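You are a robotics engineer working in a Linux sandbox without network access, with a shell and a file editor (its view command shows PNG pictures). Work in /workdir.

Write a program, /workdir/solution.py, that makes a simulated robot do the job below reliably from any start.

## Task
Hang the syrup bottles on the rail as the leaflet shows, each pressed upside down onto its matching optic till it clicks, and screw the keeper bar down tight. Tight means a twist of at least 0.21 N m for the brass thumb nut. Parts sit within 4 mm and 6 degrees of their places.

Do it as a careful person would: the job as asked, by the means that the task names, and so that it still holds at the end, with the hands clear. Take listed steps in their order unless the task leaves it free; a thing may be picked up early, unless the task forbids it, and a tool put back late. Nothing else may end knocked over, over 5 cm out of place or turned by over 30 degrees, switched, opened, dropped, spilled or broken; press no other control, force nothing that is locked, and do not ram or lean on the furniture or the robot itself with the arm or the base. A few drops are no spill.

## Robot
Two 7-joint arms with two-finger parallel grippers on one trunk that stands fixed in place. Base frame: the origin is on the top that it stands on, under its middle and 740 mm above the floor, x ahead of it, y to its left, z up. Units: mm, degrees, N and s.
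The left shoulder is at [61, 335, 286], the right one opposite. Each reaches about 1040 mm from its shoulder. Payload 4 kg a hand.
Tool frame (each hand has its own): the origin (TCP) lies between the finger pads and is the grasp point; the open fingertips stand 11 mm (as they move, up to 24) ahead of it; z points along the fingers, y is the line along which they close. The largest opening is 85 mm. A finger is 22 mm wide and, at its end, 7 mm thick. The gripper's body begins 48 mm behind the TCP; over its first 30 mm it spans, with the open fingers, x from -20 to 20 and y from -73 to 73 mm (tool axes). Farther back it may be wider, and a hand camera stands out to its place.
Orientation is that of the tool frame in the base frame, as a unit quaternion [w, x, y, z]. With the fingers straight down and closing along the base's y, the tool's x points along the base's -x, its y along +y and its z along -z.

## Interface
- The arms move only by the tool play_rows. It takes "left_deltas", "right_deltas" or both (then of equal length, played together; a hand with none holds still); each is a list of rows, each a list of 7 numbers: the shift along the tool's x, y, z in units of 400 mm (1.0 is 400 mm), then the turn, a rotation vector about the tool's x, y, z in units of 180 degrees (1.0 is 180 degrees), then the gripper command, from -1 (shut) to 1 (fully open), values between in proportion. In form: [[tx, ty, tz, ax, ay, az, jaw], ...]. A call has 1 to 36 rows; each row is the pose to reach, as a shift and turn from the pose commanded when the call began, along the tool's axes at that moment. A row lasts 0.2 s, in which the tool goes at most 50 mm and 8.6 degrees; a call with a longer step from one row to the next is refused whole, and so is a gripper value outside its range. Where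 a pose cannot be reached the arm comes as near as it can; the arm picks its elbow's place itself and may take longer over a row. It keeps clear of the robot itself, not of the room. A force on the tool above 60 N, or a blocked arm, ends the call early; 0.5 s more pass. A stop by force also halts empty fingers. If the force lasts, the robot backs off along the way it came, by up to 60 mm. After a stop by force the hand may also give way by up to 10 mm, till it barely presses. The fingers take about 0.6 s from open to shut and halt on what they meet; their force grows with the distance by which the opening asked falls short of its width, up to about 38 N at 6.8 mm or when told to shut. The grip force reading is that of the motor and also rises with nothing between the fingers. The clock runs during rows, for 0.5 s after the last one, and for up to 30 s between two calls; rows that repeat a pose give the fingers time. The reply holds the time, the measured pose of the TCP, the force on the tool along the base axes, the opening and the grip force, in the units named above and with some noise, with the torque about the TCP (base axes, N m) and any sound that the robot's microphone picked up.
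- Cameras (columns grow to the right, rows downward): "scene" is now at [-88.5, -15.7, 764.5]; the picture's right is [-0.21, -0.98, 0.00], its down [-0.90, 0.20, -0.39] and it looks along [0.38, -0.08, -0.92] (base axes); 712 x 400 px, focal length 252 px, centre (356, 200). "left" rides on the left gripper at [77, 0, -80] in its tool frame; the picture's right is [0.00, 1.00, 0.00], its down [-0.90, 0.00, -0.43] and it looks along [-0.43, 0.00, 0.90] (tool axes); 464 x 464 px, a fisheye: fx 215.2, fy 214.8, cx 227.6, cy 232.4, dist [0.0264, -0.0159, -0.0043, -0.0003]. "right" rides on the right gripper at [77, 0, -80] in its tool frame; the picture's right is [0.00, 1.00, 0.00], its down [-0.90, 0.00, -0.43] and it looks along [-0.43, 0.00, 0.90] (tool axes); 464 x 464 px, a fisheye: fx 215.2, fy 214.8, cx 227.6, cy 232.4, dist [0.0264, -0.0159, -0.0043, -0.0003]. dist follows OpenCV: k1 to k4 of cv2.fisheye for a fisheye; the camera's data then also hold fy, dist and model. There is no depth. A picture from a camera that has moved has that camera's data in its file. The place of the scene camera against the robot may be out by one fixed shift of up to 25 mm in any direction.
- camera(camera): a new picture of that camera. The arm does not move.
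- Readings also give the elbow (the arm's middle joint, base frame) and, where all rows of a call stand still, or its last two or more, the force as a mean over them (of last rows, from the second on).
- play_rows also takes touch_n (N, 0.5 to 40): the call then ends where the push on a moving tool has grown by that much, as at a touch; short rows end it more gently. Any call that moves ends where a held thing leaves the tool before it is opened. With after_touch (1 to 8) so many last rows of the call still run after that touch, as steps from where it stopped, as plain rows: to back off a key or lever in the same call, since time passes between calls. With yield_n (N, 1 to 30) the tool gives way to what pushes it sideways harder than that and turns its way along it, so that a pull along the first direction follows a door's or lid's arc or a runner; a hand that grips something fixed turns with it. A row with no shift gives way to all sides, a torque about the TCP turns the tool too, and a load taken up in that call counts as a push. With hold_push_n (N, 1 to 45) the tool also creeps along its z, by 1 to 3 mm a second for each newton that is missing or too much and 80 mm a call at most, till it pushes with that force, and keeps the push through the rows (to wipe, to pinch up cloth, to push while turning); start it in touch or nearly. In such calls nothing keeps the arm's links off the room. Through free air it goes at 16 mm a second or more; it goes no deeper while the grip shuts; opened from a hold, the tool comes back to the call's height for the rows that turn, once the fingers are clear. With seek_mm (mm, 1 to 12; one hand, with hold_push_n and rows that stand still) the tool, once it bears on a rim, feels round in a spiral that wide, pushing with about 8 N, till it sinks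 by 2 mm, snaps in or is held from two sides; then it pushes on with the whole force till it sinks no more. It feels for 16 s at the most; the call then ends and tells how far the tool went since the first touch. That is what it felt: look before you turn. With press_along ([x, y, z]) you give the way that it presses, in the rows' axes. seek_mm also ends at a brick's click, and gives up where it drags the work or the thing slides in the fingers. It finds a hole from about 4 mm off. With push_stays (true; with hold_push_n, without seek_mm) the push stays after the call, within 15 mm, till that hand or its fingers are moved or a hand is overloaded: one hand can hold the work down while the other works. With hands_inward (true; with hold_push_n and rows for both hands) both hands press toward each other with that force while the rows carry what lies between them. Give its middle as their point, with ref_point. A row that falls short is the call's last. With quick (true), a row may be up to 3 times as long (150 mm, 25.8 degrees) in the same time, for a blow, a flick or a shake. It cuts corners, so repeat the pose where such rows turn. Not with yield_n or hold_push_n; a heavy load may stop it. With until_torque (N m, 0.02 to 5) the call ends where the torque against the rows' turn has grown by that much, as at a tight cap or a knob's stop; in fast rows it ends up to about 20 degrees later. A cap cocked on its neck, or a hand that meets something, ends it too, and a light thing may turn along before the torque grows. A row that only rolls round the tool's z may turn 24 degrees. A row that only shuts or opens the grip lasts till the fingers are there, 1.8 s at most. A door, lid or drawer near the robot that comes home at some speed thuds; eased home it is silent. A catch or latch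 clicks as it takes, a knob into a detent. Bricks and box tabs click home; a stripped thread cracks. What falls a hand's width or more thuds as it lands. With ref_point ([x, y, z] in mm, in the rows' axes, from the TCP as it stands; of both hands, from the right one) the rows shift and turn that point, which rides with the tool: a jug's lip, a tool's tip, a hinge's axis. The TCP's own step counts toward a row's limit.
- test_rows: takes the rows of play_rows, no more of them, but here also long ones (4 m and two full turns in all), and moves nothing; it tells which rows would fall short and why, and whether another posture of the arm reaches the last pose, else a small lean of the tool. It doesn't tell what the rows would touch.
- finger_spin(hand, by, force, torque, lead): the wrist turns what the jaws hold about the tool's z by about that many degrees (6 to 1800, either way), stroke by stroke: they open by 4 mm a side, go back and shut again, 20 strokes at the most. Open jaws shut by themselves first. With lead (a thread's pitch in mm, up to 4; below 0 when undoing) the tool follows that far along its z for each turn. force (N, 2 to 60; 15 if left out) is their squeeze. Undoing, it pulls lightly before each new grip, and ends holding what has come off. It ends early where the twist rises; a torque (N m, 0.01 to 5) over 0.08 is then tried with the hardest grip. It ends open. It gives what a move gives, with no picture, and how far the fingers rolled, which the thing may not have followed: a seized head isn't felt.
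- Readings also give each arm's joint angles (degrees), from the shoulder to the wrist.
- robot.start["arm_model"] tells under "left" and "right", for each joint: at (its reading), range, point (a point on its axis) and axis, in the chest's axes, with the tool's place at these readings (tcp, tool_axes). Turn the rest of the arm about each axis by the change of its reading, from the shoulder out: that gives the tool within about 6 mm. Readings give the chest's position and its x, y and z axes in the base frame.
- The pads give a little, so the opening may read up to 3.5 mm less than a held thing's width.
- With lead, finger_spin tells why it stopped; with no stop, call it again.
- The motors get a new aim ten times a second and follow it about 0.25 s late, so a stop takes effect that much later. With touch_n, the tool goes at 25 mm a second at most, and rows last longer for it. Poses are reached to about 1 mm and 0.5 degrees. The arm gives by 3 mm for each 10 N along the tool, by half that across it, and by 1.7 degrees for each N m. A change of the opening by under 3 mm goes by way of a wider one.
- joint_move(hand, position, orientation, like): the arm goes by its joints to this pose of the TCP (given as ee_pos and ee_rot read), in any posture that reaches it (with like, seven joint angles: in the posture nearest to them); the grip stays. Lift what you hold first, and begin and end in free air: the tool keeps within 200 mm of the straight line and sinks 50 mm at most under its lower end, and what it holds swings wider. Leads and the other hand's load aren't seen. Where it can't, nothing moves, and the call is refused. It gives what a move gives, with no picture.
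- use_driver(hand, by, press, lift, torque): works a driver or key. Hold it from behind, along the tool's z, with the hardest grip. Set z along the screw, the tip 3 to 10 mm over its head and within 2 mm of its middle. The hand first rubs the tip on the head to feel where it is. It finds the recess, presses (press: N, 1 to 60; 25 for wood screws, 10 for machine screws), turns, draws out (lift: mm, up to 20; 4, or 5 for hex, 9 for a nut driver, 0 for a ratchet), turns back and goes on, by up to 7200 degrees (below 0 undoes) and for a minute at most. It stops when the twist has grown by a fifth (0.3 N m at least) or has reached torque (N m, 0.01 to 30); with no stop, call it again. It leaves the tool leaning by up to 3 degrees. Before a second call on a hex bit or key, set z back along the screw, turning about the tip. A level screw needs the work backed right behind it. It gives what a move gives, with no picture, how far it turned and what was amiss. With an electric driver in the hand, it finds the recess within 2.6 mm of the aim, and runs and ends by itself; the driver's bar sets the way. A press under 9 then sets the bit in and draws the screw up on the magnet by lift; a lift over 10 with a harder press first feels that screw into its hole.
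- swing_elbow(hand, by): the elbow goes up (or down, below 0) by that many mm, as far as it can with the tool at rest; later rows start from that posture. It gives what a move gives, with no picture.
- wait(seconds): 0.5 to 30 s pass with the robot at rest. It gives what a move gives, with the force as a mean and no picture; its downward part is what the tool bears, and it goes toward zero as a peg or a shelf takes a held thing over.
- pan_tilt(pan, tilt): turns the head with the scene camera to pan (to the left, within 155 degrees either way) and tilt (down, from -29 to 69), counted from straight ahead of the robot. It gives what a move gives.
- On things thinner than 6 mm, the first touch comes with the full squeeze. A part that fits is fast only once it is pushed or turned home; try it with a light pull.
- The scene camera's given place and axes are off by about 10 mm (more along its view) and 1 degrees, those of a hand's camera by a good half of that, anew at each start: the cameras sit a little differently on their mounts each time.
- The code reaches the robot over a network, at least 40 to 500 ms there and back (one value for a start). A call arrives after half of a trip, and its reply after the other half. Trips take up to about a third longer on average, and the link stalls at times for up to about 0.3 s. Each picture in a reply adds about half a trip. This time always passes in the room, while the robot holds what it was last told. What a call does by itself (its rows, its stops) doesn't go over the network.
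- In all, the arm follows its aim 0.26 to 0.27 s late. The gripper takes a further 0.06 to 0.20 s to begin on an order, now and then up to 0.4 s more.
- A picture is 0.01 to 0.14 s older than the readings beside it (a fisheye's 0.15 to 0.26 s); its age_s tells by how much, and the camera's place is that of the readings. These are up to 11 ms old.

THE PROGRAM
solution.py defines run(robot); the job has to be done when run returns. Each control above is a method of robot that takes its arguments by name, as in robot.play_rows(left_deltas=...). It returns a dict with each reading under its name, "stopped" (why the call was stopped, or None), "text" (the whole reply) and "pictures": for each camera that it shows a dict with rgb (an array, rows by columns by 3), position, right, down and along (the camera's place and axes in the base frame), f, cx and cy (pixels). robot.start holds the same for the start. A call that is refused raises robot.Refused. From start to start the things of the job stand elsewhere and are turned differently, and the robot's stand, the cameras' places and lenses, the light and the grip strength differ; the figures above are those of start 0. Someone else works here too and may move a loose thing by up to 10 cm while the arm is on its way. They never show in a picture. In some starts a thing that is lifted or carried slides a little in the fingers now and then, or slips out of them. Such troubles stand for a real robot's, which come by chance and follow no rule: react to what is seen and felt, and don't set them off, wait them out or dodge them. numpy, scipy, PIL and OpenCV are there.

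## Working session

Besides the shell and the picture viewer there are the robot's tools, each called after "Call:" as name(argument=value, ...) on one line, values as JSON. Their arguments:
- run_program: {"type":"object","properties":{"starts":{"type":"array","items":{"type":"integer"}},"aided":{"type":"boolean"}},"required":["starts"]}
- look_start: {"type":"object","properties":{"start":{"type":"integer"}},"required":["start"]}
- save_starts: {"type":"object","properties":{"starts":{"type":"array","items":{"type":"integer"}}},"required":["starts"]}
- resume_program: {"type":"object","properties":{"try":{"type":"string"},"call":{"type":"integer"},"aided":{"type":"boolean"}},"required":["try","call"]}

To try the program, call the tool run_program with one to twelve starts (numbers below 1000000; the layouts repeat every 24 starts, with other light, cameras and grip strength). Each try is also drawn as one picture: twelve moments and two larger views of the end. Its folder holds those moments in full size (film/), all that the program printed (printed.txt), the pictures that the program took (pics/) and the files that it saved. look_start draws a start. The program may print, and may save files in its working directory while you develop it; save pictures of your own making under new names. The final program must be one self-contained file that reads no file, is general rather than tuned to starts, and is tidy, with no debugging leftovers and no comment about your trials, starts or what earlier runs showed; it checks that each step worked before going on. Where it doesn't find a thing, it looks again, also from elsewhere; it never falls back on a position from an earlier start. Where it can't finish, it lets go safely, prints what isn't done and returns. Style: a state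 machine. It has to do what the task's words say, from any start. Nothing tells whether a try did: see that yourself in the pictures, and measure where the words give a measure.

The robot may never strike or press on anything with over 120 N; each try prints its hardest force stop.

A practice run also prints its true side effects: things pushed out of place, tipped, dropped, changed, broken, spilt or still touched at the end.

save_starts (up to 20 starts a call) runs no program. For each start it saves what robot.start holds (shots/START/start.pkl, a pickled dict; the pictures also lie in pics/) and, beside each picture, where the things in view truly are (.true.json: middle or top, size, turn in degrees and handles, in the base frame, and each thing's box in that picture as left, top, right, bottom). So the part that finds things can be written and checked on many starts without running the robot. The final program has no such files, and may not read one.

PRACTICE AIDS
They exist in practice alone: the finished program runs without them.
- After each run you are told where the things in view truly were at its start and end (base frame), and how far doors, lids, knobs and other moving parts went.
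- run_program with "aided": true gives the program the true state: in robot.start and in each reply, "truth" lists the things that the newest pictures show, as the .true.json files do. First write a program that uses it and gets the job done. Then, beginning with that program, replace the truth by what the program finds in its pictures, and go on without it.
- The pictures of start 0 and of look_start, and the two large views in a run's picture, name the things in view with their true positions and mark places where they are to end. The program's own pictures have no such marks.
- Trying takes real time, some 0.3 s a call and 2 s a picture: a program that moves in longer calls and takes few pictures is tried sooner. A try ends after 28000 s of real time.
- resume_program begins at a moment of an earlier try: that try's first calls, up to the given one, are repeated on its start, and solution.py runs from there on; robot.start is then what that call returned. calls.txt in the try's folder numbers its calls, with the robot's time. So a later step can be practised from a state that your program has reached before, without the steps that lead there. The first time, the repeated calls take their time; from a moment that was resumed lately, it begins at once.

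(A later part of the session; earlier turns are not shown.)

```bash
cd /workdir && cat src/k_scene.py src/l_planner.py; cat lg; cat dev/cfg.py
```

```text
class Slot:
    """A place on the stand, the slot of the part on which it hangs, and the part that sits there."""

    def __init__(self, kind, y, colour=None, below=None):
        self.kind, self.y, self.colour, self.below, self.part = kind, y, colour, below, None

    def __str__(self):
        side = "left" if self.y > 0 else "right" if self.y < 0 else "middle"
        return self.kind if self.kind == "bar" else f"{self.colour or side} {self.kind}"


class Scene:
    """What is known of the table: the stand and its slots, the other fixed things, and the parts."""

    def __init__(self):
        self.stand, self.slots = None, []
        self.fixtures, self.parts = robot_body(), []

    def set_stand(self, stand, order):
        """Take in the stand, with its slots in the leaflet's order."""
        self.stand = stand
        self.fixtures.append(stand)
        brackets = [Slot("bracket", y) for y in order.values()]
        optics = [Slot("optic", bracket.y, colour, bracket) for bracket, colour in zip(brackets, order)]
        bottles = [Slot("bottle", optic.y, optic.colour, optic) for optic in optics]
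        sleeves, nuts = ([Slot(kind, -POST_Y), Slot(kind, POST_Y)] for kind in ("sleeve", "nut"))
        self.slots = brackets + optics + bottles + sleeves + [Slot("bar", 0.0)] + nuts

    @property
    def things(self):
        return self.fixtures + self.parts

    @property
    def loose(self):
        return without(self.parts, *[slot.part for slot in self.slots])

    @property
    def wall(self):
        return self.stand.at[0, 3] + TABLE_BACK if self.stand else -200.0

    @property
    def next_slots(self):
        """The empty slots of the first step that is not done."""
        empty = [slot for slot in self.slots if slot.part is None]
        return [slot for slot in empty if slot.kind == empty[0].kind]

    @property
    def topmost(self):
        """The slots of the last parts that were hung on the rail, one for each place along it."""
        return list({slot.y: slot for slot in self.slots if slot.part and slot.kind in ON_RAIL}.values())

    def around(self, part=None):
        """The things that no hand holds, but for this part."""
        return [thing for thing in without(self.things, part) if not thing.hand]

    def seat(self, slot, hung=False):
        return self.stand.at @ seat(slot.kind, slot.y, hung)

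    def slots_for(self, part):
        return [slot for slot in self.slots if (slot.kind, slot.colour, slot.part) == (part.kind, part.colour, None)]

    def slot_under(self, part):
        """The empty slot on whose seat a loose part stands, if any."""
        for slot in self.slots_for(part):
            off = (part.at - self.seat(slot, hung=True))[:3, 3]
            if norm(off[:2]) < 8 and -5 < off[2] < OVERLAP[part.kind] + 5:
                return slot
        return None

    def rider(self, part):
        """The loose optic that hangs on this part, if any."""
        pocket = apply(part.at, (POCKET_X, 0, BRACKET_TOP))
        optics = [other for other in self.loose if (part.kind, other.kind) == ("bracket", "optic")]
        return next((optic for optic in optics if norm(apply(optic.at, MATES["optic"]) - pocket) < 15), None)

    @property
    def free_ground(self):
        """The cells of the ground grid on which a part can stand and be seen."""
        free = inset(self.stand, GROUND) > 0
        for leaflet in (t for t in self.fixtures if t.kind == "leaflet"):
            x, y, _ = np.moveaxis(apply(inverse(upright(*leaflet.at[:2, 3], 0, yaw_of(leaflet.at))), GROUND), -1, 0)
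            free &= (x > 0) | (np.abs(y) > 215 - 0.4 * x)
        return free
PARKED = {"left": np.array([0.0, -12, 90, 88, 0, 90, 0]), "right": np.array([0.0, -12, 90, 88, 0, 90, 0])}
GOOD, NO_WAY = 8.0, -99.0
KEPT_CLEAR = make_solid(((-90, 90), (-90, 90), (-5, 0)))


class Leg:
    """One carry: a hand takes the part by a grip and brings it to goal, a slot's seat or a place on the table."""

    def __init__(self, part, hand, grasp, grip, goal, slot=None):
        self.part, self.hand, self.grasp, self.grip, self.goal, self.slot = part, hand, grasp, grip, goal, slot
        self.rough = bool(part.hand) or is_fallen(part)

    def adopt(self, gape, sure):
        """Go on with the grip as it is, now that the part has slid in the fingers."""
        part = self.part
        self.grip, part.slack = inverse(part.at), part.slack if sure else min(part.shape.radius, 60)
        self.grasp = Grasp(gape, 20, [(self.grip, 0)], self.grasp.seats and sure and part.kind != "nut")

    @property
    def up(self):
        """The way along which the part comes off its goal."""
        return self.goal[:3, 2] * np.sign(self.goal[2, 2]) if self.slot else EZ

    @property
    def rise(self):
        return OVERLAP[self.part.kind] + HOVER if self.slot else LIFT + self.part.slack


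class Planner:
    """Chooses hands, grips and postures, for a scene in which the idle arm is parked."""

    def __init__(self, scene, arms):
        self.scene, self.arms, self.failures = scene, arms, []

    def space(self, hand, openings, part=None):
        other = HANDS[hand == HANDS[0]]
        idle = self.arms[other].balls(PARKED[other], FULL_OPENING)
        return Space(self.arms[hand], self.scene.around(part), idle, self.scene.wall, openings)

    def strokes(self, hand, part, grasp, tools, rise, placing):
        """Rate the strokes that take the part up, or put it down, at these tool poses."""
        space = self.space(hand, (grasp.width, grasp.opening), part)
        raised, back = shifted(tools, rise * EZ), tools @ pose(-BACK * EZ)
        stations = [tools, *((raised, back) if placing else (back, raised)), tools @ pose(-BACK / 2 * EZ)]
        return rate_strokes(space, stations)

    def merits(self, hand, part, grasp, places, rise=LIFT, grips=slice(None)):
        """The merit of each grip (columns) with the part at each place (rows)."""
        tools = places[:, None] @ grasp.grips[grips]
        _, first, same = np.unique(tools.reshape(-1, 16).round(3) + 0.0, axis=0, return_index=True, return_inverse=True)
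        index, merit, _ = self.strokes(hand, part, grasp, tools.reshape(-1, 4, 4)[first], rise, False)
        best = np.full(len(first), NO_WAY)
        np.maximum.at(best, index, merit)
        merits = best[same].reshape(tools.shape[:2])
        for failed in (tool for name, tool in self.failures if name == hand):
            alike = np.einsum("...ij,ij", tools[..., :3, :3], failed[:3, :3]) > 2.85
            merits -= 10 * (alike & (norm(tools[..., :3, 3] - failed[:3, 3]) < 25))
        return merits

    def rate(self, part, grasps):
        return {(hand, grasp): self.merits(hand, part, grasp, part.at[None])[0] for hand in HANDS for grasp in grasps}

    def picks(self, part):
        picks = self.rate(part, GRASPS[part.kind])
        if part.kind in CRAMPED and max(merits.max() for merits in picks.values()) < GOOD:
            picks.update(self.rate(part, [CRAMPED[part.kind]]))
        return picks

    def goals(self, slot):
        return np.array([self.scene.seat(slot) @ upright(0, 0, 0, yaw) for yaw in SYMMETRIES.get(slot.kind, [0])])

    def aims(self, leg):
        return self.goals(leg.slot) if leg.slot else leg.goal[None]

    def places(self, slot, part=None):
        part = part or Thing(slot.kind, SHAPES[slot.kind], np.eye(4))
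        return {(hand, grasp): self.merits(hand, part, grasp, self.goals(slot), OVERLAP[slot.kind] + HOVER)
                for hand in HANDS for grasp in GRASPS[slot.kind] if grasp.seats}

    def direct(self, part, slot, picks, places):
        """The best single carry to the slot, with its merit."""
        best = (NO_WAY / 2, None)
        for (hand, grasp), merits in places.items():
            both = np.minimum(merits, picks[hand, grasp]) - grasp.costs
            i, j = np.unravel_index(both.argmax(), both.shape)
            if both[i, j] > best[0]:
                best = (both[i, j], Leg(part, hand, grasp, grasp.grips[j], self.goals(slot)[i], slot))
        return best

    def spots(self, part, near, count=14):
        """Roomy places on the table, spread out, the nearest to a point and to the stand first."""
        points = GROUND[::5, ::5].reshape(-1, 3)
        points = points[(inset(self.scene.stand, points) > 90) & (points[:, 0] > 120)]
        for _, failed in self.failures:
            points = points[norm((points - failed[:3, 3])[:, :2]) > 50]
        room = np.minimum(clearance(self.scene.around(part), points + 10 * EZ), 110)
        worth = room - (norm(points - near) + norm(points - self.scene.stand.middle)) / 20
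        chosen = []
        for point in points[room > 55][np.argsort(-worth[room > 55])]:
            if len(chosen) < count and all(norm(point - other) > 70 for other in chosen):
                chosen.append(point)
        return chosen

    def stops(self, part, spot, lies):
        """The poses in which a part has room at this spot, lying in one of these ways."""
        poses = np.array([upright(*spot, yaw) @ lie for lie in lies for yaw in range(0, 360, 30)])
        inside = inset(self.scene.stand, apply(poses, LOAD_BALLS[part.kind][:, :3])) > 60
        return poses[(inside & (load_gaps(part, poses, self.scene.around(part)) > 25)).all(1)]

    def put_aside(self, leg, near):
        """A carry that puts the held part down on the table, upright if it can be; None if there is none."""
        part = leg.part
        on_side = [part.shape.resting(turn(EY, 90) @ turn(EZ, roll)) for roll in range(0, 360, 90)]
        over_fingers = [part.shape.resting(turn(EY, way) @ leg.grip[:3, :3].T) for way in (180, 150, -150)]
        for lies in ([np.eye(4)], on_side, over_fingers, shifted(np.array(over_fingers), 25 * EZ)):
            stops = np.vstack([np.zeros((0, 4, 4))] + [self.stops(part, spot, lies) for spot in self.spots(part, near)])
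            index, merit, _ = self.strokes(leg.hand, part, leg.grasp, stops @ leg.grip, LIFT + part.slack, placing=True)
            if len(index):
                best = index[(np.minimum(merit, 22) - norm(stops[index, :3, 3] - near) / 100).argmax()]
                return Leg(part, leg.hand, leg.grasp, leg.grip, stops[best])
        return None

    def in_place(self, part, grasps, slot=None):
        """The best way to take hold of a part that is not to be lifted; None if there is none."""
        (hand, grasp), merits = max(self.rate(part, grasps).items(), key=lambda pick: (pick[1] - pick[0][1].costs).max())
        if merits.max() <= NO_WAY:
            return None
        goal = pose(self.scene.seat(slot, hung=True)[:3, 3], part.at[:3, :3]) if slot else part.at
        return Leg(part, hand, grasp, grasp.grips[(merits - grasp.costs).argmax()], goal, slot)

    def by_table(self, part, picks, places, lies=(np.eye(4),)):
        """The best carry to a place on the table, with its merit; given places, a second carry must reach one of them."""
        def shortlist(merits, grasp):
            worth = merits - grasp.costs
            return np.argsort(-worth)[:min(10, int((merits > NO_WAY).sum()))]

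        places = {way: merits.max(0) for way, merits in places.items()}
        best = (NO_WAY / 2, None)
        for spot in self.spots(part, part.middle):
            stops = self.stops(part, spot, lies)
            onward = np.full(len(stops), NO_WAY if places else 30.0)
            for (hand, grasp), merits in places.items():
                some = shortlist(merits, grasp)
                if len(some) and len(stops):
                    worth = np.minimum(self.merits(hand, part, grasp, stops, grips=some), merits[some]) - grasp.costs[some]
                    onward = np.maximum(onward, worth.max(1))
            stops, onward = stops[onward > best[0]], onward[onward > best[0]]
            for (hand, grasp), merits in picks.items():
                some = shortlist(merits, grasp)
                if len(some) and len(stops):
                    worth = np.minimum(self.merits(hand, part, grasp, stops, grips=some), merits[some]) - grasp.costs[some]
                    worth = np.minimum(worth, onward[:, None]) + 0.1 * np.maximum(worth, onward[:, None])
                    i, j = np.unravel_index(worth.argmax(), worth.shape)
                    if worth[i, j] > best[0]:
                        best = (worth[i, j], Leg(part, hand, grasp, grasp.grips[some[j]], stops[i]))
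            if best[0] > GOOD + 8:
                break
        return best

    def toward_upright(self, part):
        """The carry that stands a fallen part up, or else brings it to where that can be done; None if there is none."""
        grasp, lies = righting(part)
        _, leg = self.by_table(part, self.rate(part, [grasp]), {}, lies)
        if leg:
            return leg
        stops = np.vstack([self.stops(part, spot, lies) for spot in self.spots(part, part.middle)[:4]])
        places = {(hand, grasp): self.merits(hand, part, grasp, stops) for hand in HANDS}
        return self.by_table(part, self.rate(part, list(moving(part))), places, [part.shape.resting(part.at[:3, :3])])[1]

    def next_leg(self, slots, parts):
        """The next carry toward one of these slots, the hardest slot first; None if there is none."""
        for part in parts:
            slot, rider = self.scene.slot_under(part), self.scene.rider(part)
            if rider:
                return self.by_table(rider, self.picks(rider), {})[1]
            if slot:
                return self.in_place(part, [grasp for grasp in GRASPS[part.kind] if grasp.seats], slot)
            if is_tipped(part):
                return self.in_place(part, [astride(part)])
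        for leg in filter(None, map(self.toward_upright, filter(is_fallen, parts))):
            return leg
        parts = [part for part in parts if not is_fallen(part)]
        picks = {part: self.picks(part) for part in parts}
        places = {slot: self.places(slot, next((p for p in parts if slot.colour and p.colour == slot.colour), None))
                  for slot in slots}
        ease = {slot: max((m - way[1].costs).max() for way, m in places[slot].items()) for slot in slots}
        for slot in sorted((slot for slot in slots if ease[slot] > NO_WAY / 2), key=ease.get):
            fitting = [part for part in parts if part.colour == slot.colour]
            best = max([(NO_WAY / 2, None)] + [self.direct(part, slot, picks[part], places[slot]) for part in fitting],
                       key=lambda option: option[0])
            if best[0] < min(GOOD, ease[slot] - 6) and fitting:
                part = max(fitting, key=lambda p: max((m - way[1].costs).max() for way, m in picks[p].items()))
                detour = self.by_table(part, picks[part], places[slot])
                best = detour if detour[0] > best[0] + 8 else best
            if best[1]:
                return best[1]
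        return None

    def supposing(self, absent=(), present=()):
        """A planner for the scene without some of its parts, or with more things in it."""
        planner = copy.copy(self)
        planner.scene = copy.copy(self.scene)
        planner.scene.parts, planner.scene.fixtures = without(self.scene.parts, *absent), [*self.scene.fixtures, *present]
        return planner

    def make_room(self, part):
        """A carry that takes away a loose neighbour that keeps the hands off this part; None if there is none."""
        def choice(*absent):
            return sum((merits > NO_WAY).sum() for merits in self.supposing(absent).rate(part, holds(part)).values())

        gaps = {other: load_gaps(part, part.at, [other]).min() for other in without(self.scene.loose, part)}
        near = [other for other in sorted(gaps, key=gaps.get) if gaps[other] < 110]
        if choice(*near) <= choice():
            return None
        planner = self.supposing(present=[Thing("kept clear", KEPT_CLEAR, upright(*part.middle[:2]))])
        for other in sorted(near, key=choice, reverse=True):
            if is_tipped(other):
                leg = self.in_place(other, [astride(other)])
            else:
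                lie = other.shape.resting(other.at[:3, :3]) if is_fallen(other) else np.eye(4)
                _, leg = planner.by_table(other, self.rate(other, holds(other)), {}, [lie])
            if leg:
                return leg
        return None
#!/bin/sh
# lg RUN FROM TO [width] : the log between two call numbers
python3 - "$@" <<'P'
import sys,re,glob
run=glob.glob('runs/'+sys.argv[1])[0]; a,b=int(sys.argv[2]),int(sys.argv[3]); w=int(sys.argv[4]) if len(sys.argv)>4 else 170; n=0; last=None
for l in open(run+'/log.txt'):
    m=re.search(r'#(\d+)',l); n=int(m[1]) if m else n
    if not a<=n<=b or re.match(r'(release|grasp|inspect|align|insert|reach|settle|choose|set_down|press|recover|search) |   #\d+ play_rows .{1,3}touch_n.: 10.*None |   (follow_held|home_in)',l): continue
    l=re.sub(r' +',' ',l.rstrip()).replace('[ ','[').replace(' ]',']').replace('play_rows ','').replace('| None |','').replace('stopped in row ','').replace('; the commanded pose is now the measured one','').replace('it sank and bears again, or is held from two sides','SANK').replace('hold_push_n','push').replace("'",'')
    l=re.sub(r' cpu=\d+ wall=\S+','',l); l=re.sub(r'the \w+ tool went since the first touch:','went',l); l=re.sub(r'\(\w+ hand\)','',l)
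    if l!=last: print(l[:w])
    last=l
P
# usage: python -m dev.cfg "4: dict(ONLY=E, DROPS=['nut']), ..."
import pickle,sys
E=("sleeve","bar","nut"); C=eval('{'+sys.argv[1]+'}'); out=[]
for s,c in C.items():
    d=pickle.load(open(f'shots/{s}/start.pkl','rb')); out.append((list(d['left_ee_pos'])+list(d['right_ee_pos']),c))
print('CONFIG =',out)
```

```bash
cd /workdir && ./lg 028_start5 0 260 190 | head -150
```

```text
config {STOP: bottle, SHIFT: (-88.0, (0, -27, 8), optic)}
survey #0 t=0
 #6 pic right
 #10 pic right
 #14 pic right
 #20 pic left
 #24 pic left
 #28 pic left
 label green bottle -95.0 0.85
 find green bottle 0.64 [127.3 61.3 76.] z [0. 0. 10.]
 label yellow bottle -58.7 0.61
 find yellow bottle 0.63 [289.3 -52.9 76.] z [0. 0. 10.]
 label red bottle -55.5 0.24
 find red bottle 0.67 [336.7 139.5 76.] z [0. 0. 10.]
 find green optic 0.71 [320.3 -519.2 51.5] z [0. 0. 10.]
 find yellow optic 0.71 [183.8 -585.8 51.5] z [0. 0. 10.]
 find red optic 0.74 [338.3 -694.5 51.5] z [0. 0. 10.]
 find bar 0.79 [400.5 -241. 15.8] z [-0. -0. 10.]
 find bracket 0.68 [275.3 -408.1 21.] z [0. 0. 10.]
 find bracket 0.69 [213. -475.3 21.] z [0. 0. 10.]
 find bracket 0.70 [415.5 -499.3 21.] z [0. 0. 10.]
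 find nut 0.72 [338.2 -262.7 9.] z [0. 0. 10.]
 find nut 0.73 [449.7 -232.1 9.] z [0. 0. 10.]
 find sleeve 0.64 [274.9 -196.1 22.5] z [0. 0. 10.]
 find sleeve 0.68 [196.2 -33.6 22.5] z [0. 0. 10.]
approach #28 t=47 bracket right middle bracket z [-5. -0. -8.7]
 #37 pic right ([213.0, -474.0, 21.0], 98.0, 0, [0.0, 42.0])
 follow_part bracket 0.86 change [-0.1 0. 0. -0. -0. 0.]
 #39 {touch_n: 5} pos [233.6 -471.1 40.6] F [0.1 0.2 -0.4] w 52.0 
carry #41 t=87
PRINT Trouble: the right hands load has shifted.
PRINT The bracket has left the fingers.
 #46 {touch_n: 8} pos [209. -240.5 194.] F [-0.2 -0.4 -0.9] w 51.5 
 #50 pic right ([303.0, -213.0, 17.0], 21.0, 90, [0.0, 34.0])
 find bracket 0.65 [300.9 -213.7 21.] z [0. 0. 10.]
 #54 pic right ([303.0, -213.0, 17.0], 21.0, 90, [0.0, 34.0])
 find bracket 0.63 [302.6 -213.6 18.] z [8.5 5.3 0.1]
approach #54 t=111 bracket right None z [-2.6 4.3 -8.7]
 #59 pic right ([303.0, -213.0, 17.0], 21.0, 90, [0.0, 34.0])
 follow_part bracket 0.69 change [0.1 -0. -0.2 0. 0. 0.3]
 #61 {touch_n: 5} pos [304.7 -217.3 28.3] F [0.1 0.1 0.] w 54.3 
carry #63 t=130
 #64 {touch_n: 8} pos [304.9 -217. 141.8] F [-0.5 0.7 -0.5] w 41.9 
 #66 joint_move {} pos [247.8 80.7 139.3] F [-1. -0.1 0.5] w 0.1  heard: thud
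PRINT Trouble: the right hands load has shifted.
PRINT The bracket has left the fingers.
 #68 {touch_n: 8} pos [267.2 58. 191.1] F [-0.6 -0.7 0.] w 53.3 
 #72 pic right ([230.0, -7.0, 17.0], 131.0, 90, [0.0, 34.0])
 find_on_rail bracket 0.30 [157.3 -113. 72.7] z [0. 0.1 10.]
 find_on_rail bracket 0.00 [157.4 -274.2 72.6] z [0. 2.8 9.6]
 find_on_rail bracket 0.00 [157.4 -406.9 75.3] z [0. 2.8 9.6]
 find bracket 0.56 [238.9 -6.8 21.] z [0. 0. 10.]
 #76 pic right ([230.0, -7.0, 17.0], 131.0, 90, [0.0, 34.0])
 find_on_rail bracket 0.35 [157.7 -111.3 70.5] z [0.1 1.6 9.9]
 find_on_rail bracket 0.16 [157.2 -280.7 67.5] z [0. -1.6 9.9]
 find_on_rail bracket 0.00 [157.4 -406.9 75.3] z [0. 2.8 9.6]
 find bracket 0.56 [146.6 -83.4 26.2] z [-1.2 -9.9 0.2]
 #84 pic right ([230.0, -7.0, 17.0], 131.0, 90, [0.0, 34.0])
 find_on_rail bracket 0.29 [157.9 -116.6 73.5] z [0.1 0.2 10.]
 find_on_rail bracket 0.37 [157.3 -273.1 67.1] z [0. 1. 9.9]
 find_on_rail bracket 0.38 [156.8 -305.8 76.4] z [0. -0. 10.]
 find bracket 0.59 [180.2 -342.5 25.1] z [2.3 -9.7 -0.1]
 #98 pic left ([275.0, -408.0, 21.0], -102.0, 0, [0.0, 42.0])
 find_on_rail bracket 0.29 [157.8 -198.3 75.3] z [0.2 -2.7 9.6]
 find_on_rail bracket 0.38 [156.6 -290.8 74.1] z [-0. 0.7 10.]
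 find_on_rail bracket 0.41 [156.7 -306.8 76.7] z [0. 2.3 9.7]
 find bracket 0.57 [230. -7.7 17.6] z [-7.7 -6.3 0.1]
approach #98 t=225 bracket right None z [0. 0. -10.]
 #111 pic right ([415.0, -499.0, 21.0], -52.0, 0, [0.0, 42.0])
 follow_part bracket 0.76 change [-0. -0.3 -0. 0. 0. 0.5]
 #113 {touch_n: 5} pos [415.2 -499.5 38.4] F [0. -0.6 0.3] w 54.2 
carry #115 t=275
 #122 pic right ([200.0, 180.0, 67.0], -60.0, 1, [46.0, 88.0])
 #124 {touch_n: 3} pos [200.6 179.8 38.8] F [-0.3 0.3 0.7] w 36.9 | 11 : TOUCH |
 #128 pic right ([200.0, 180.0, 21.0], -60.0, 0, [0.0, 42.0])
 follow_part bracket 0.74 change [0.6 0.4 0. 0. 0. 0.2]
approach #128 t=299 bracket left middle bracket z [-0. -3.4 -9.4]
 #139 pic left ([200.0, 180.0, 21.0], -60.0, 0, [0.0, 42.0])
 follow_part bracket 0.77 change [-0.1 -0. 0. 0. 0. -0.3]
 #141 {touch_n: 5} pos [201.3 176.5 39.4] F [0. -0.1 -0.3] w 54.2 
carry #143 t=332
 #150 pic left ([158.0, -241.0, 122.0], 90.0, 2, [101.0, 144.0])
 sight: move [-0.3 -0.3 -56.2] seat off [0. 0. 0.] in hand [-0.3 -0. 0.7 0. 0.4 -0.] home [157.7 -236.9 85.9]
 #153 pic left ([158.0, -240.0, 109.0], 90.0, 1, [88.0, 130.0])
 sight: move [0.7 -0.1 -43.1] seat off [0. 0. 0.] in hand [-0.4 -0. 0.8 0. 0.6 -0.] home [158.3 -236.9 85.8]
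 #161 {touch_n: 4} pos [158.6 -236.6 121.1] F [0.6 0.8 -0.2] w 37.2 | 2 : TOUCH |
 #162 {push: 15, seek_mm: 4} pos [157.2 -237.3 86.6] F [-1.2 0. 1.5] w 37.2 | 10 : SANK | went [-1.4, -0.2, -34.3]
 proud 0.8 off [-1.1 -0.4] tool [0.6 1.1 -0.6]
 #163 {push: 15} pos [157.2 -237.4 86.5] F [-0.9 5.6 13.6] w 37.2 
 proud 0.7 off [-1.1 -0.5] tool [0.7 1.1 -0.5]
 #167 pic left ([157.0, -241.0, 67.0], 90.0, 1, [46.0, 88.0])
 seated 0.75
approach #167 t=372 bracket left left bracket z [0. 3.4 -9.4]
 #171 pic left ([275.0, -408.0, 21.0], -102.0, 0, [0.0, 42.0])
 follow_part bracket 0.72 change [-0. 0.2 -0. -0. 0. -0.3]
 #173 {touch_n: 5} pos [276. -402.9 36.1] F [-0.5 -0.3 0.] w 54.6 
carry #175 t=387
 #176 {touch_n: 8} pos [275.5 -403.8 102.5] F [0.3 0.6 -0.7] w 36.9 
 #182 pic left ([158.0, -151.0, 126.0], 90.0, 0, [105.0, 147.0])
 sight: move [-0.3 -0.7 -59.6] seat off [0. 0. 0.] in hand [1.7 0. -2.1 -0. -0.2 0.] home [157.4 -156.5 82.4]
 #185 pic left ([158.0, -153.0, 109.0], 91.0, 0, [88.0, 130.0])
 sight: move [-0.3 0.6 -42.7] seat off [0. 0. 0.] in hand [1.8 0. -2.3 -0. -0.3 0.] home [157.6 -156.4 82.5]
 #189 {touch_n: 4} pos [157.1 -156.1 82.9] F [-0.3 -0.4 1.3] w 36.9 | 15 : TOUCH |
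 #190 {push: 15} pos [157.2 -156.5 82.5] F [-2. 2.4 13.5] w 36.9 
 proud -0.0 off [-0.4 -0.1] tool [-0.1 -0.4 -0.]
 #194 pic left ([157.0, -152.0, 67.0], 90.0, 1, [46.0, 88.0])
 seated 0.81
approach #194 t=423 yellow bottle right None z [0. 0. -10.]
 #204 pic right ([289.0, -52.0, 75.0], -60.0, 180, [0.0, 150.0])
 follow_part yellow bottle 0.58 change [-0. 0.5 0. 0. 0. -0.]
 label yellow bottle -82.5 0.00
 find yellow bottle 0.58 [288.7 -52.7 76.] z [0. 0. 10.]
 #206 {touch_n: 5} pos [288.7 -51.7 148.5] F [-0.5 0.2 0.6] w 47.8 
carry #208 t=454
 #213 pic right ([199.0, 199.0, 120.0], -90.0, 179, [45.0, 196.0])
 #215 {touch_n: 3} pos [201. 200.3 148.8] F [-0.1 0.3 -3.1] w 26.6 | 11 : TOUCH |
 #219 pic right ([201.0, 200.0, 75.0], -90.0, 180, [0.0, 150.0])
 follow_part yellow bottle 0.60 change [-2.6 0.7 0. 0. 0. -0.]
approach #219 t=471 bracket left None z [-0. -0. -10.]
 #227 pic left ([230.0, -7.0, 17.0], 131.0, 90, [0.0, 34.0])
 follow_part bracket 0.55 change [-0.3 7.3 0.4 0.1 0.9 1.8]
 find bracket 0.47 [234.2 -1.8 21.] z [0. 0. 10.]
 #229 {touch_n: 5} pos [223.2 -12.1 36.5] F [-0.1 -0.6 -1.] w 47.9 
carry #231 t=498
 #232 {touch_n: 8} pos [223.2 -12.7 151.1] F [-0.1 0.3 -0.8] w 36.9 
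 #236 pic left ([294.0, 26.0, 62.0], -156.0, 90, [45.0, 80.0])
 #238 {touch_n: 3} pos [302.1 16.2 38.6] F [0.1 0.1 0.4] w 36.9 | 11 : TOUCH |
 #242 pic left ([299.0, 20.0, 17.0], -108.0, 90, [0.0, 34.0])
 find_on_rail bracket 0.16 [158.4 -409.3 76.7] z [-0. 0.2 10.]
 find bracket 0.51 [294.4 22.9 21.] z [0. 0. 10.]
 #247 pic left ([299.0, 20.0, 17.0], -108.0, 90, [0.0, 34.0])
 find bracket 0.67 [298. 21.9 20.7] z [-0.5 0.5 -10.]
approach #247 t=533 bracket right None z [-4.3 7.5 -5.]
 #255 pic right ([299.0, 20.0, 17.0], -108.0, 90, [0.0, 34.0])
 follow_part bracket 0.65 change [0. 2.5 -3.1 94.3 0. 0.5]
approach #255 t=552 bracket right None z [-3.5 6.1 -7.1]
 #260 pic right ([299.0, 20.0, 17.0], -108.0, 90, [0.0, 34.0])
 follow_part bracket 0.66 change [0. -0.1 0. 0.1 -0. -0.]
```

```bash
cd /workdir && cat src/f_plan.py src/g_grasp.py
```

```text
MARGIN, SLIDE = 22.0, 40.0


def robot_body():
    """The robot's own fixed parts: the mast between the arms, and the arms' columns."""
    foot = make_solid(((-135, 64), (-33, 33), (0, 128)), ((-215, -45), (-90, 90), (690, 840)),
                      lathes=[([(53, 0), (53, 58)], (-8, 0))])
    pole = make_solid(((-38, 38), (-23, 23), (0, 660)))
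    column = make_solid(lathes=[([(48, 0), (48, 205)], (0, 0))])
    return [Thing("robot", foot, np.eye(4)), Thing("robot", pole, pose((0, 0, 100), turn(EY, -14.5))),
            Thing("robot", column, upright(61, 335)), Thing("robot", column, upright(61, -335))]


class Space:
    """The free space for one arm, with its fingers and its load as they are or will be."""

    def __init__(self, arm, obstacles, other_balls, wall, openings, load=None):
        self.arm, self.obstacles, self.other, self.wall = arm, obstacles, other_balls, wall
        self.hand_balls = np.unique(np.vstack([tool_balls(opening) for opening in openings]), axis=0)
        if load:
            balls = LOAD_BALLS[load.kind]
            balls = np.column_stack([apply(load.at, balls[:, :3]), balls[:, 3]])
            self.hand_balls = np.vstack([self.hand_balls, balls])
            self.load_balls = np.vstack([balls, (0, 0, 0, load.slack)])

    def _gaps(self, centres, radii, cap, floor=0.0):
        flat, r = centres.reshape(-1, 3), np.tile(radii, len(centres))
        low, high = (np.ascontiguousarray(flat.T) + side * (r + cap) for side in (-1, 1))
        gap = np.minimum(flat[:, 2] - floor, flat[:, 0] - self.wall) - r

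        def within(hull):
            return np.flatnonzero(((high > hull.min(0)[:, None]) & (low < hull.max(0)[:, None])).all(0))

        for thing in self.obstacles:
            near = within(apply(thing.at, thing.shape.corners))
            if len(near):
                gap[near] = np.minimum(gap[near], thing.shape.distance(apply(inverse(thing.at), flat[near])) - r[near])
        for balls in np.array_split(self.other, [7, 15]):
            near = within(np.vstack([balls[:, :3] - balls[:, 3:], balls[:, :3] + balls[:, 3:]]))
            if len(near):
                gap[near] = np.minimum(gap[near], (cdist(flat[near], balls[:, :3]) - balls[:, 3]).min(1) - r[near])
        return np.minimum(gap.reshape(centres.shape[:2]).min(1), cap)

    def _column_gaps(self, centres, radii):
        offset = centres - self.arm.shoulder
        offset[..., 2] = np.maximum(offset[..., 2], 0)
        return (norm(offset) - radii - 48).min(1)

    def hand_gap(self, tools, cap=40.0):
        """The least gap of the hand and its load, for each tool pose."""
        centres, radii = apply(tools, self.hand_balls[:, :3]), self.hand_balls[:, 3]
        return np.minimum(self._gaps(centres, radii, cap), self._column_gaps(centres, radii))

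    def slide_gap(self, tools):
        """The load's least gap to other things if it should slide down in the fingers, for each tool pose."""
        centres = apply(tools, self.load_balls[:, :3]) - SLIDE * EZ
        return self._gaps(centres, self.load_balls[:, 3], cap=MARGIN + 2, floor=-1.4 * MARGIN)

    def gap(self, q, cap=40.0):
        """The least gap of the whole arm, for each posture."""
        tools, links = self.arm.links(q)
        radii = self.arm.LINK_RADII
        gap = np.minimum(self.hand_gap(tools, cap), self._gaps(links[:, 2:], radii[2:], cap))
        gap = np.minimum(gap, self._column_gaps(links[:, 10:], radii[10:] - 8))
        own = apply(inverse(tools), links[:, :8]).reshape(-1, 3)
        apart = (cdist(own, self.hand_balls[:, :3]) - self.hand_balls[:, 3]).min(1).reshape(-1, 8) - (radii[:8] - 8)
        return np.minimum(gap, apart.min(1))

    def route(self, start, goal, rng, stand=None):
        """Joint waypoints from start to goal, or None. Given the stand, a load is carried with care, over its table."""
        def margins(q):
            if not stand:
                return self.gap(q)[:, None]
            tools = self.arm.forward(q)[0]
            return np.column_stack([self.gap(q), self.slide_gap(tools), inset(stand, tools[:, :3, 3]) / 4])

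        def wanted(q):
            """Full margins, but for the stretches near the ends, which may lie in a tight place."""
            gain = 0.6 * np.maximum(np.abs(q[:, None] - ends).max(2) - 8, 0)[..., None]
            if stand:
                away = cdist(*[self.arm.forward(some)[0][:, :3, 3] for some in (q, ends)])[..., None]
                gain = np.maximum(gain, 0.25 * (away - 15)) * [1, 1.6, 0.4]
            return np.minimum((at_ends + gain).min(1), MARGIN)

        def passable(a, b):
            share = np.linspace(0, 1, int(np.abs(b - a) @ [10, 12, 8, 8, 4, 5, 2] / 45) + 3)[:, None]
            return all((margins(q) >= wanted(q)).all() for q in (a + (b - a) * share[2::4], a + (b - a) * share))

        def risk(a, b):
            q = a[..., None, :] + (b - a)[..., None, :] * np.linspace(0, 1, 7)[:, None]
            points = self.arm.forward(q.reshape(-1, 7))[0][:, :3, 3].reshape(*q.shape[:-1], 3)
            weight = 1 + points[..., 2] / 100 + 3 * ramp(inset(stand, points), 220, 80)
            lengths = norm(np.diff(points, axis=-2)) + norm(b - a)[..., None] / 5
            return (lengths * (weight[..., 1:] + weight[..., :-1])).sum(-1)

        ends, limits = np.array([start, goal]), self.arm.limits + [6, -6]
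        at_ends = margins(ends) - 2
        path = [start, goal] if passable(start, goal) else connect(start, goal, limits, passable, rng)
        return improved(path, risk, limits, passable, rng) if path and stand else path


def connect(start, goal, limits, passable, rng, tries=500):
    """A way between two postures, from two random trees that grow toward each other; None if they do not meet."""
    low = np.maximum(np.minimum(start, goal) - 45, limits[:, 0])
    high = np.minimum(np.maximum(start, goal) + 45, limits[:, 1])
    trees = [[[start]], [[goal]]]

    def grow(tree, toward, stride):
        branch = tree[norm((np.array([branch[-1] for branch in tree]) - toward) * [1, 1, 1, 1, 0.5, 0.6, 0.3]).argmin()]
        step = toward - branch[-1]
        new = branch[-1] + step * min(1, stride / (np.abs(step).max() + 1e-9))
        if not passable(branch[-1], new):
            return False
        tree.append([*branch, new])
        return True

    for attempt in range(tries):
        one, other = trees[attempt % 2], trees[1 - attempt % 2]
        if grow(one, rng.uniform(low, high), rng.uniform(15, 60)) and grow(other, one[-1][-1], 360):
            return shortened(shortened(trees[0][-1] + trees[1][-1][-2::-1], passable)[::-1], passable)[::-1]
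    return None


def shortened(path, passable):
    """A way with its corners cut."""
    path = [p for a, b in zip(path, path[1:]) for p in (a, (a + b) / 2)] + path[-1:]
    kept = [0]
    while kept[-1] < len(path) - 1:
        i = kept[-1]
        kept.append(next(j for j in range(len(path) - 1, i, -1) if j == i + 1 or passable(path[i], path[j])))
    return [path[i] for i in kept]


def improved(path, cost, limits, passable, rng, sweeps=30):
    """A way whose corners have been nudged so that it costs less."""
    pieces = [np.linspace(a, b, int(norm(b - a) / 60) + 2)[:-1] for a, b in zip(path, path[1:])]
    path = np.vstack([*pieces, path[-1]])
    for size, i in itertools.product(np.geomspace(20, 3, sweeps), range(1, len(path) - 1)):
        before, after = path[i - 1], path[i + 1]
        trials = path[i] + rng.uniform(0, 0.6, (60, 1)) * ((before + after) / 2 - path[i])
        trials = np.vstack([path[i], np.clip(trials + rng.normal(0, size, (60, 7)) * rng.random((60, 1)), *limits.T)])
        costs = cost(before, trials) + cost(trials, after)
        better = np.argsort(costs)[:(costs < costs[0]).sum()]
        for trial in trials[better[::len(better) // 4 + 1]]:
            if passable(before, trial) and passable(trial, after):
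                path[i] = trial
                break
    return list(path)


def rate_strokes(space, stations):
    """Rate straight strokes of the tool through the stations, each an array with one pose for each candidate.

    The work is done at the first station, and the stroke is entered at the second. Returns three arrays,
    over the postures that can do it: the candidate, the merit, and the posture at the entry.
    """
    arm, alive = space.arm, np.arange(len(stations[0]))
    for tools in stations:
        alive = alive[space.hand_gap(tools[alive], cap=1.0) > 0] if len(alive) else alive
    first, index = arm.postures(stations[0][alive]) if len(alive) else (np.zeros((0, 7)), alive)
    index, merit, entry = alive[index], np.full(len(first), 100.0), first
    for number, tools in enumerate(stations):
        if not len(index):
            return index, merit, entry
        q, reached = arm.follow(tools[index], first, rounds=6)
        ease = np.min([arm.room(q) - 3, np.abs(q[:, 5]) - 10, q[:, 3] - 16], axis=0)
        keep = np.flatnonzero(reached & (ease > 0) & (np.abs(q - first).max(1) < 50))
        gap = space.gap(q[keep], cap=12.0) if len(keep) else np.zeros(0)
        keep, gap = keep[gap > 0], gap[gap > 0]
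        entry = q if number == 1 else entry
        first, entry, index = first[keep], entry[keep], index[keep]
        merit = np.min([merit[keep], 2 * np.minimum(ease[keep], 15), 18 + gap], axis=0)
    if len(index):
        elbow = arm.forward(first)[1][:, 3, 2]
        merit = merit - np.maximum(0, 560 - elbow) / 15 - np.maximum(0, np.abs(first[:, 2]) - 100) / 10
    return index, merit, entry
def grip(centre, heading, lean, ahead):
    """A tool pose in a part's frame.

    The camera's side faces heading; lean tips the wrist toward that side (below zero) or away from it;
    the point centre lies so far ahead of the TCP.
    """
    r = turn(EZ, heading) @ turn(EY, -lean) @ np.diag([1.0, -1, -1])
    return pose(np.array(centre, float) - ahead * r[:, 2], r)


class Grasp:
    """One way to hold a part: its width between the fingers, and tool poses that hold it so, each with a cost."""

    def __init__(self, width, spare, grips, seats=True):
        self.width, self.opening, self.seats = width, width + spare, seats
        self.grips, self.costs = (np.array(column, float) for column in zip(*grips))


def sine(degrees):
    return float(np.sin(np.radians(degrees)))


def steps(half, step):
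    return range(-half, half + 1, step)


GRASPS = {
    "bracket": [
        Grasp(36.3, 18, [(grip((0, 0, 30), h, lean, 10), abs(lean) / 6) for h in (90, -90) for lean in steps(60, 10)]),
        Grasp(33.6, 18, [(grip((11 * sine(90 - lean), 0, 15 + 10 * abs(sine(lean))), h, sign * lean, fingertip(33.6)),
                          4 + abs(lean) / 6 + sign) for h, sign in ((180, 1), (0, -1)) for lean in steps(70, 10)])],
    "optic": [
        Grasp(41.4, 18, [(grip((0, 0, 58), h + turned, lean, 5), abs(lean) / 8 + abs(turned) / 5 + extra)
                         for h, extra in ((180, 0), (0, 2)) for turned in steps(30, 10) for lean in steps(60, 15)
                         if abs(turned) + abs(lean) / 2 < 33]),
        Grasp(41.4, 18, [(grip((0, 0, 58), h + turned, lean, 5), abs(lean) / 8 + abs(turned) / 8)
                         for h in (180, 0) for turned in (-45, -25, 25, 45) for lean in steps(60, 15)], seats=False)],
    "bottle": [
        Grasp(48.8, 24, [(grip((0, 0, z), 180 + turned, lean, 3), (90 - lean) / 5 + abs(turned) / 8 + (z - 66) / 6)
                         for z in (66, 84) for turned in steps(50, 10) for lean in (88, 82, 76)]),
        Grasp(26.2, 22, [(grip((0, 0, 139), h, lean, 10), abs(lean) / 5)
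                         for h in range(0, 360, 30) for lean in steps(60, 20)], seats=False)],
    "sleeve": [
        Grasp(21.4, 22, [(grip((0, 0, 32), h, lean, 10), abs(lean) / 5)
                         for h in range(0, 360, 30) for lean in steps(45, 15)])],
    "nut": [
        Grasp(31.5, 20, [(grip((0, 0, 3), h, 0, fingertip(31.5)), 0) for h in range(0, 360, 15)]),
        Grasp(31.5, 20, [(grip((0, 0, 3 + 11 * abs(sine(lean))), h, lean, fingertip(31.5)), abs(lean) / 5)
                         for h in range(0, 360, 30) for lean in (-35, -20, 20, 35)], seats=False)],
    "bar": [
        Grasp(30.0, 22, [(grip((0, y, 1 + 11 * abs(sine(lean))), h, lean, fingertip(30)), 6 * (y == 0) + abs(lean) / 2)
                         for h in (90, -90) for y in (0, 44 * sine(h)) for lean in (-15, 0, 15)])],
}
# A finer choice of grips, for a small part that stands in a corner.
CRAMPED = {kind: Grasp(width, 16, [(grip((0, 0, low + 11 * abs(sine(lean))), h, lean, fingertip(width)) @ pose(aside * EX),
                                    abs(lean) / 5 + abs(aside) / 2) for h in range(0, 360, 15) for lean in steps(60, 10)
                                   for aside in (-4, 0, 4)], seats=False)
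           for kind, width, low in (("nut", 31.5, 3), ("sleeve", 21.4, 22))}
# For a fallen part: the heights along its axis at which it is held, and the leans toward its top, to stand it up.
RIGHTING = {"bracket": ((21,), range(30, 61, 5)), "optic": ((94,), range(10, 81, 10)), "bottle": ((66, 84, 48), (2, 8, 14)),
            "sleeve": ((27, 20), range(30, 61, 5)), "nut": ((16,), range(30, 61, 5))}
# The turns about its upright axis that leave a part as it was, and how far it sinks onto its seat.
SYMMETRIES = {"sleeve": range(0, 360, 30), "nut": range(0, 360, 15), "bar": (0, 180)}
OVERLAP = {"bracket": SLOT_TOP, "optic": HOOK_UNDERSIDE - TONGUE_END, "bottle": CORK_TOP - COLLAR_TOP,
           "sleeve": STUD_TOP - POST_TOP, "bar": STUD_TOP - POST_TOP - SLEEVE_HEIGHT,
           "nut": STUD_TOP - POST_TOP - SLEEVE_HEIGHT - BAR_THICKNESS}
BACK, LIFT, HOVER = 60.0, 45.0, 22.0


def is_fallen(part):
    return part.kind != "bar" and part.at[2, 2] < 0.9


def is_tipped(part):
    return part.kind == "bar" and abs(part.at[2, 0]) > 0.24


def levelled(bar):
    """A bar's pose with its roll taken out."""
    along, across = bar.at[:3, 1], unit(np.cross(bar.at[:3, 1], EZ))
    return pose(bar.middle, np.column_stack([across, along, np.cross(across, along)])) @ pose(-bar.shape.middle)


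def astride(bar):
    """The open hand astride the middle of a bar that leans on its rest."""
    frame = inverse(bar.at) @ levelled(bar)
    return Grasp(30.0, 22, [(frame @ grip((0, 0, 1 + 11 * abs(sine(lean))), h, lean, fingertip(30)), abs(lean) / 2)
                            for h in (90, -90) for lean in steps(30, 15)], seats=False)


def is_overturned(part):
    return part.at[2, 2] < -0.7


def pinches(part):
    """Where the fingers can close on a fallen part: a level line, the width, and the height along its axis."""
    x, y, z = part.at[:3, :3].T
    across = y if is_overturned(part) else unit(np.cross(EZ, z))
    faces = [(line * np.copysign(1, line @ across), width, 21) for line, width in ((x, 36.3), (y, 33.6), (z, BRACKET_TOP))]
    options = {"bracket": sorted(faces, key=lambda face: -face[0] @ across),
               "optic": [(across, 17.0, 94), (across, 41.4, 31), (across, 41.4, 58)],
               "bottle": [(across, 48.8, height) for height in (66, 30, 90)] + [(across, 26.2, 136)],
               "sleeve": [(across, 21.4, 22), (z, SLEEVE_HEIGHT, 22)],
               "nut": [(across, 31.2, 10), (z, NUT_HEIGHT, 9)]}[part.kind]
    return [option for option in options if abs(option[0][2]) < 0.7]


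def from_above(part, line, width, height, lean, depth=16.0):
    """Two grips on a fallen part that close along a level line, with the fingertips at most depth past its axis."""
    ahead = unit(np.cross(line, EZ))
    frame = pose(apply(part.at, height * EZ), np.column_stack([ahead, line, np.cross(ahead, line)]))
    depth = min(depth, (frame[2, 3] - part.shape.lowest(part.at) - 1.5 - 11 * abs(sine(lean))) / sine(90 - lean))
    return [inverse(part.at) @ frame @ grip((0, 0, 0), h, sign * lean, fingertip(width) - depth)
            for h, sign in ((0, -1), (180, 1))]


def righting(part):
    """Grips on a fallen part for a quarter turn about the fingers' line, and the ways it then stands or lies."""
    (across, width, _), (heights, leans) = pinches(part)[0], RIGHTING[part.kind]
    rolls, lies, grips = [0], [np.eye(4)], []
    if is_overturned(part):
        rolls, heights = range(0, 360, 30 if part.kind == "nut" else 180), [2 * part.shape.middle[2] - heights[0]]
        lies = [part.shape.resting(LYING @ turn(EZ, roll)) for roll in rolls]
    for line, height, lean in itertools.product(turn(EZ, rolls) @ across, heights, leans):
        under = 15.6 if is_overturned(part) else height - COLLAR_TOP * (part.kind == "optic")
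        depth = min((under - 1.5 - 11 * sine(90 - lean)) / sine(lean), 16)
        cost = abs(lean - np.mean(leans)) / 5 + abs(height - heights[0]) / 6
        grips += [(tool, cost) for tool in from_above(part, line, width, height, lean, depth)]
    return Grasp(width, 20, grips, seats=False), lies


def moving(part):
    """Ways to hold a fallen part, so as to lay it down elsewhere."""
    for line, width, height in pinches(part):
        balls = tool_balls(width + 12)
        grips = [(tool, abs(lean) / 6 + (16 - depth) / 2) for lean in steps(50, 10) for depth in (16, 8, 3)
                 for tool in from_above(part, line, width, height, lean, depth)
                 if (part.shape.distance(apply(tool, balls[:, :3])) > balls[:, 3] - 2.5).all()]
        if grips:
            yield Grasp(width, 12, grips, seats=False)


def holds(part):
    """All ways to take hold of a part as it stands or lies."""
    return list(moving(part)) if is_fallen(part) else GRASPS[part.kind] + [CRAMPED.get(part.kind)] * (part.kind in CRAMPED)


def seat(kind, y, hung=False):
    """Where a part is put, in the stand's frame, or where it hangs once it is let go."""
    bracket_z = RAIL_TOP - SLOT_TOP
    optic_z = bracket_z + BRACKET_TOP - HOOK_UNDERSIDE
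    bar_z = POST_TOP + SLEEVE_HEIGHT
    sagging = pose(SAG_CENTRE, turn(EY, SAG)) @ pose(np.negative(SAG_CENTRE))
    return {"bracket": upright(RAIL_X - SLOT_X, y, bracket_z),
            "optic": (sagging if hung else np.eye(4)) @ upright(OPTIC_X, y, optic_z),
            "bottle": sagging @ pose((OPTIC_X, y, optic_z + COLLAR_TOP + BOTTLE_HEIGHT), turn(EX, 180)),
            "sleeve": upright(POST_X, y, POST_TOP),
            "bar": upright(POST_X, 0, bar_z),
            "nut": upright(POST_X, y, bar_z + BAR_THICKNESS)}[kind]
```

```bash
cd /workdir && ./lg 028_start5 260 900 170 | head -120; ls runs/028_start5 | grep -v pkl; cat runs/028_start5/printed.txt
```

```text
 #260 pic right ([299.0, 20.0, 17.0], -108.0, 90, [0.0, 34.0])
 follow_part bracket 0.66 change [0. -0.1 0. 0.1 -0. -0.]
 #262 {touch_n: 5} pos [303.1 12.9 25.5] F [0. 0.1 -0.3] w 56.3 
carry #264 t=573
 #269 pic right ([300.0, 20.0, 67.0], 121.0, 1, [45.0, 88.0])
 #271 {touch_n: 3} pos [304.8 11.6 29.3] F [0.1 -0.7 2.1] w 36.5 | 11 : TOUCH |
 #275 pic right ([301.0, 19.0, 21.0], 120.0, 0, [0.0, 42.0])
 find bracket 0.82 [299.6 19.2 21.] z [0. 0. 10.]
 #279 pic right ([301.0, 19.0, 21.0], 120.0, 0, [0.0, 42.0])
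 find bracket 0.78 [299.7 18.7 21.] z [0. 0. 10.]
approach #279 t=602 red bottle left None z [0. 0. -10.]
 #287 pic left ([337.0, 140.0, 75.0], -60.0, 180, [0.0, 150.0])
 follow_part red bottle 0.59 change [-0.2 0.1 0. -0. 0. 0.]
 label red bottle -82.7 0.00
 find red bottle 0.56 [333.9 138.1 76.] z [0. 0. 10.]
 #289 {touch_n: 5} pos [336.3 140.6 148.4] F [0.4 0.8 0.3] w 47.8 
carry #291 t=627
 #294 pic left ([340.0, 220.0, 120.0], -91.0, 179, [45.0, 196.0])
 #296 {touch_n: 3} pos [340. 220.5 148.3] F [0.1 -0.1 -2.6] w 27.1 | 11 : TOUCH |
 #300 pic left ([340.0, 220.0, 75.0], -91.0, 180, [0.0, 150.0])
 follow_part red bottle 0.58 change [-2. -1. 0. 0. 0. 0.]
 label red bottle -87.4 0.00
 find red bottle 0.58 [337.9 219.4 76.] z [0. 0. 10.]
PRINT Trouble: no hand can bring the bracket to its place.
 #304 pic left ([301.0, 19.0, 21.0], 120.0, 0, [0.0, 42.0])
 find bracket 0.67 [300.9 17.8 21.] z [0. 0. 10.]
 #308 pic left ([301.0, 19.0, 21.0], 120.0, 0, [0.0, 42.0])
 find bracket 0.71 [301. 18.4 21.] z [0. 0. 10.]
PRINT Trouble: no hand can bring the bracket to its place.
 #311 pic left ([301.0, 19.0, 21.0], 120.0, 0, [0.0, 42.0])
 find_on_rail bracket 0.00 [157.4 -406.9 75.3] z [0. 2.8 9.6]
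 find bracket 0.50 [151.6 -74.8 25.] z [-0.6 -10. 0.]
 #316 pic left ([157.0, -152.0, 67.0], 90.0, 1, [46.0, 88.0])
 find_on_rail bracket 0.23 [157.7 -357.4 86.9] z [0.1 -2.6 9.7]
 find bracket 0.45 [173.8 -205.3 25.4] z [-5.8 8.1 -0.]
 #321 pic left ([157.0, -241.0, 67.0], 90.0, 1, [46.0, 88.0])
 find_on_rail bracket 0.37 [157.3 -324.1 76.4] z [-0. 2.8 9.6]
 find bracket 0.56 [144.2 -279.3 26.1] z [0.1 -10. 0.1]
 #326 pic left ([157.0, -241.0, 67.0], 90.0, 1, [46.0, 88.0])
 find bracket 0.64 [138.3 -202.8 26.4] z [0. -10. 0.3]
 #331 pic left ([157.0, -152.0, 67.0], 90.0, 1, [46.0, 88.0])
 find_on_rail bracket 0.45 [156.5 -309. 72.3] z [-0.1 -2.7 9.6]
 find bracket 0.45 [156.5 -309. 72.3] z [-0.1 -2.7 9.6]
 #336 pic left ([157.0, -241.0, 67.0], 90.0, 1, [46.0, 88.0])
 find bracket 0.62 [138.6 -338.7 24.6] z [1.5 -9.9 0.]
 #345 pic right ([157.0, -241.0, 67.0], 90.0, 1, [46.0, 88.0])
 find bracket 0.62 [138.6 -338.7 24.6] z [1.5 -9.9 0.]
 #354 pic left ([157.0, -241.0, 67.0], 90.0, 1, [46.0, 88.0])
 find bracket 0.65 [140.4 -339.3 24.7] z [0.1 -10. 0.]
 #357 pic left ([157.0, -241.0, 67.0], 90.0, 1, [46.0, 88.0])
 find bracket 0.65 [140.4 -339.3 24.7] z [0.1 -10. 0.]
 #360 pic left ([157.0, -241.0, 67.0], 90.0, 1, [46.0, 88.0])
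 find bracket 0.65 [140.4 -339.3 24.7] z [0.1 -10. 0.]
 #363 pic left ([157.0, -241.0, 67.0], 90.0, 1, [46.0, 88.0])
 find bracket 0.65 [140.4 -339.3 24.7] z [0.1 -10. 0.]
 #366 pic left ([157.0, -241.0, 67.0], 90.0, 1, [46.0, 88.0])
 find bracket 0.65 [140.4 -339.3 24.7] z [0.1 -10. 0.]
 #369 pic left ([157.0, -241.0, 67.0], 90.0, 1, [46.0, 88.0])
 find bracket 0.65 [140.4 -339.3 24.7] z [0.1 -10. 0.]
 #372 pic left ([157.0, -241.0, 67.0], 90.0, 1, [46.0, 88.0])
 find bracket 0.65 [140.4 -339.3 24.7] z [0.1 -10. 0.]
 #375 pic left ([157.0, -241.0, 67.0], 90.0, 1, [46.0, 88.0])
 find bracket 0.65 [140.4 -339.3 24.7] z [0.1 -10. 0.]
 #378 pic left ([157.0, -241.0, 67.0], 90.0, 1, [46.0, 88.0])
 find bracket 0.65 [140.4 -339.3 24.7] z [0.1 -10. 0.]
 #381 pic left ([157.0, -241.0, 67.0], 90.0, 1, [46.0, 88.0])
 find bracket 0.65 [140.4 -339.3 24.7] z [0.1 -10. 0.]
 #384 pic left ([157.0, -241.0, 67.0], 90.0, 1, [46.0, 88.0])
 find bracket 0.65 [140.4 -339.3 24.7] z [0.1 -10. 0.]
 #387 pic left ([157.0, -241.0, 67.0], 90.0, 1, [46.0, 88.0])
 find bracket 0.65 [140.4 -339.3 24.7] z [0.1 -10. 0.]
 #390 pic left ([157.0, -241.0, 67.0], 90.0, 1, [46.0, 88.0])
PRINT Trouble: the bracket was not found.
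finish #390 t=943
PRINT Not done: right bracket, green optic, yellow optic, red optic, green bottle, yellow bottle, red bottle, right sleeve, left sleeve, bar, right nut, left nut.
calls.txt
film
film.png
log.txt
pics
printed.txt
solution.py
Trouble: the right hand's load has shifted.
The bracket has left the fingers.
Trouble: the right hand's load has shifted.
The bracket has left the fingers.
Trouble: no hand can bring the bracket to its place.
Trouble: no hand can bring the bracket to its place.
Trouble: the bracket was not found.
Not done: right bracket, green optic, yellow optic, red optic, green bottle, yellow bottle, red bottle, right sleeve, left sleeve, bar, right nut, left nut.
```

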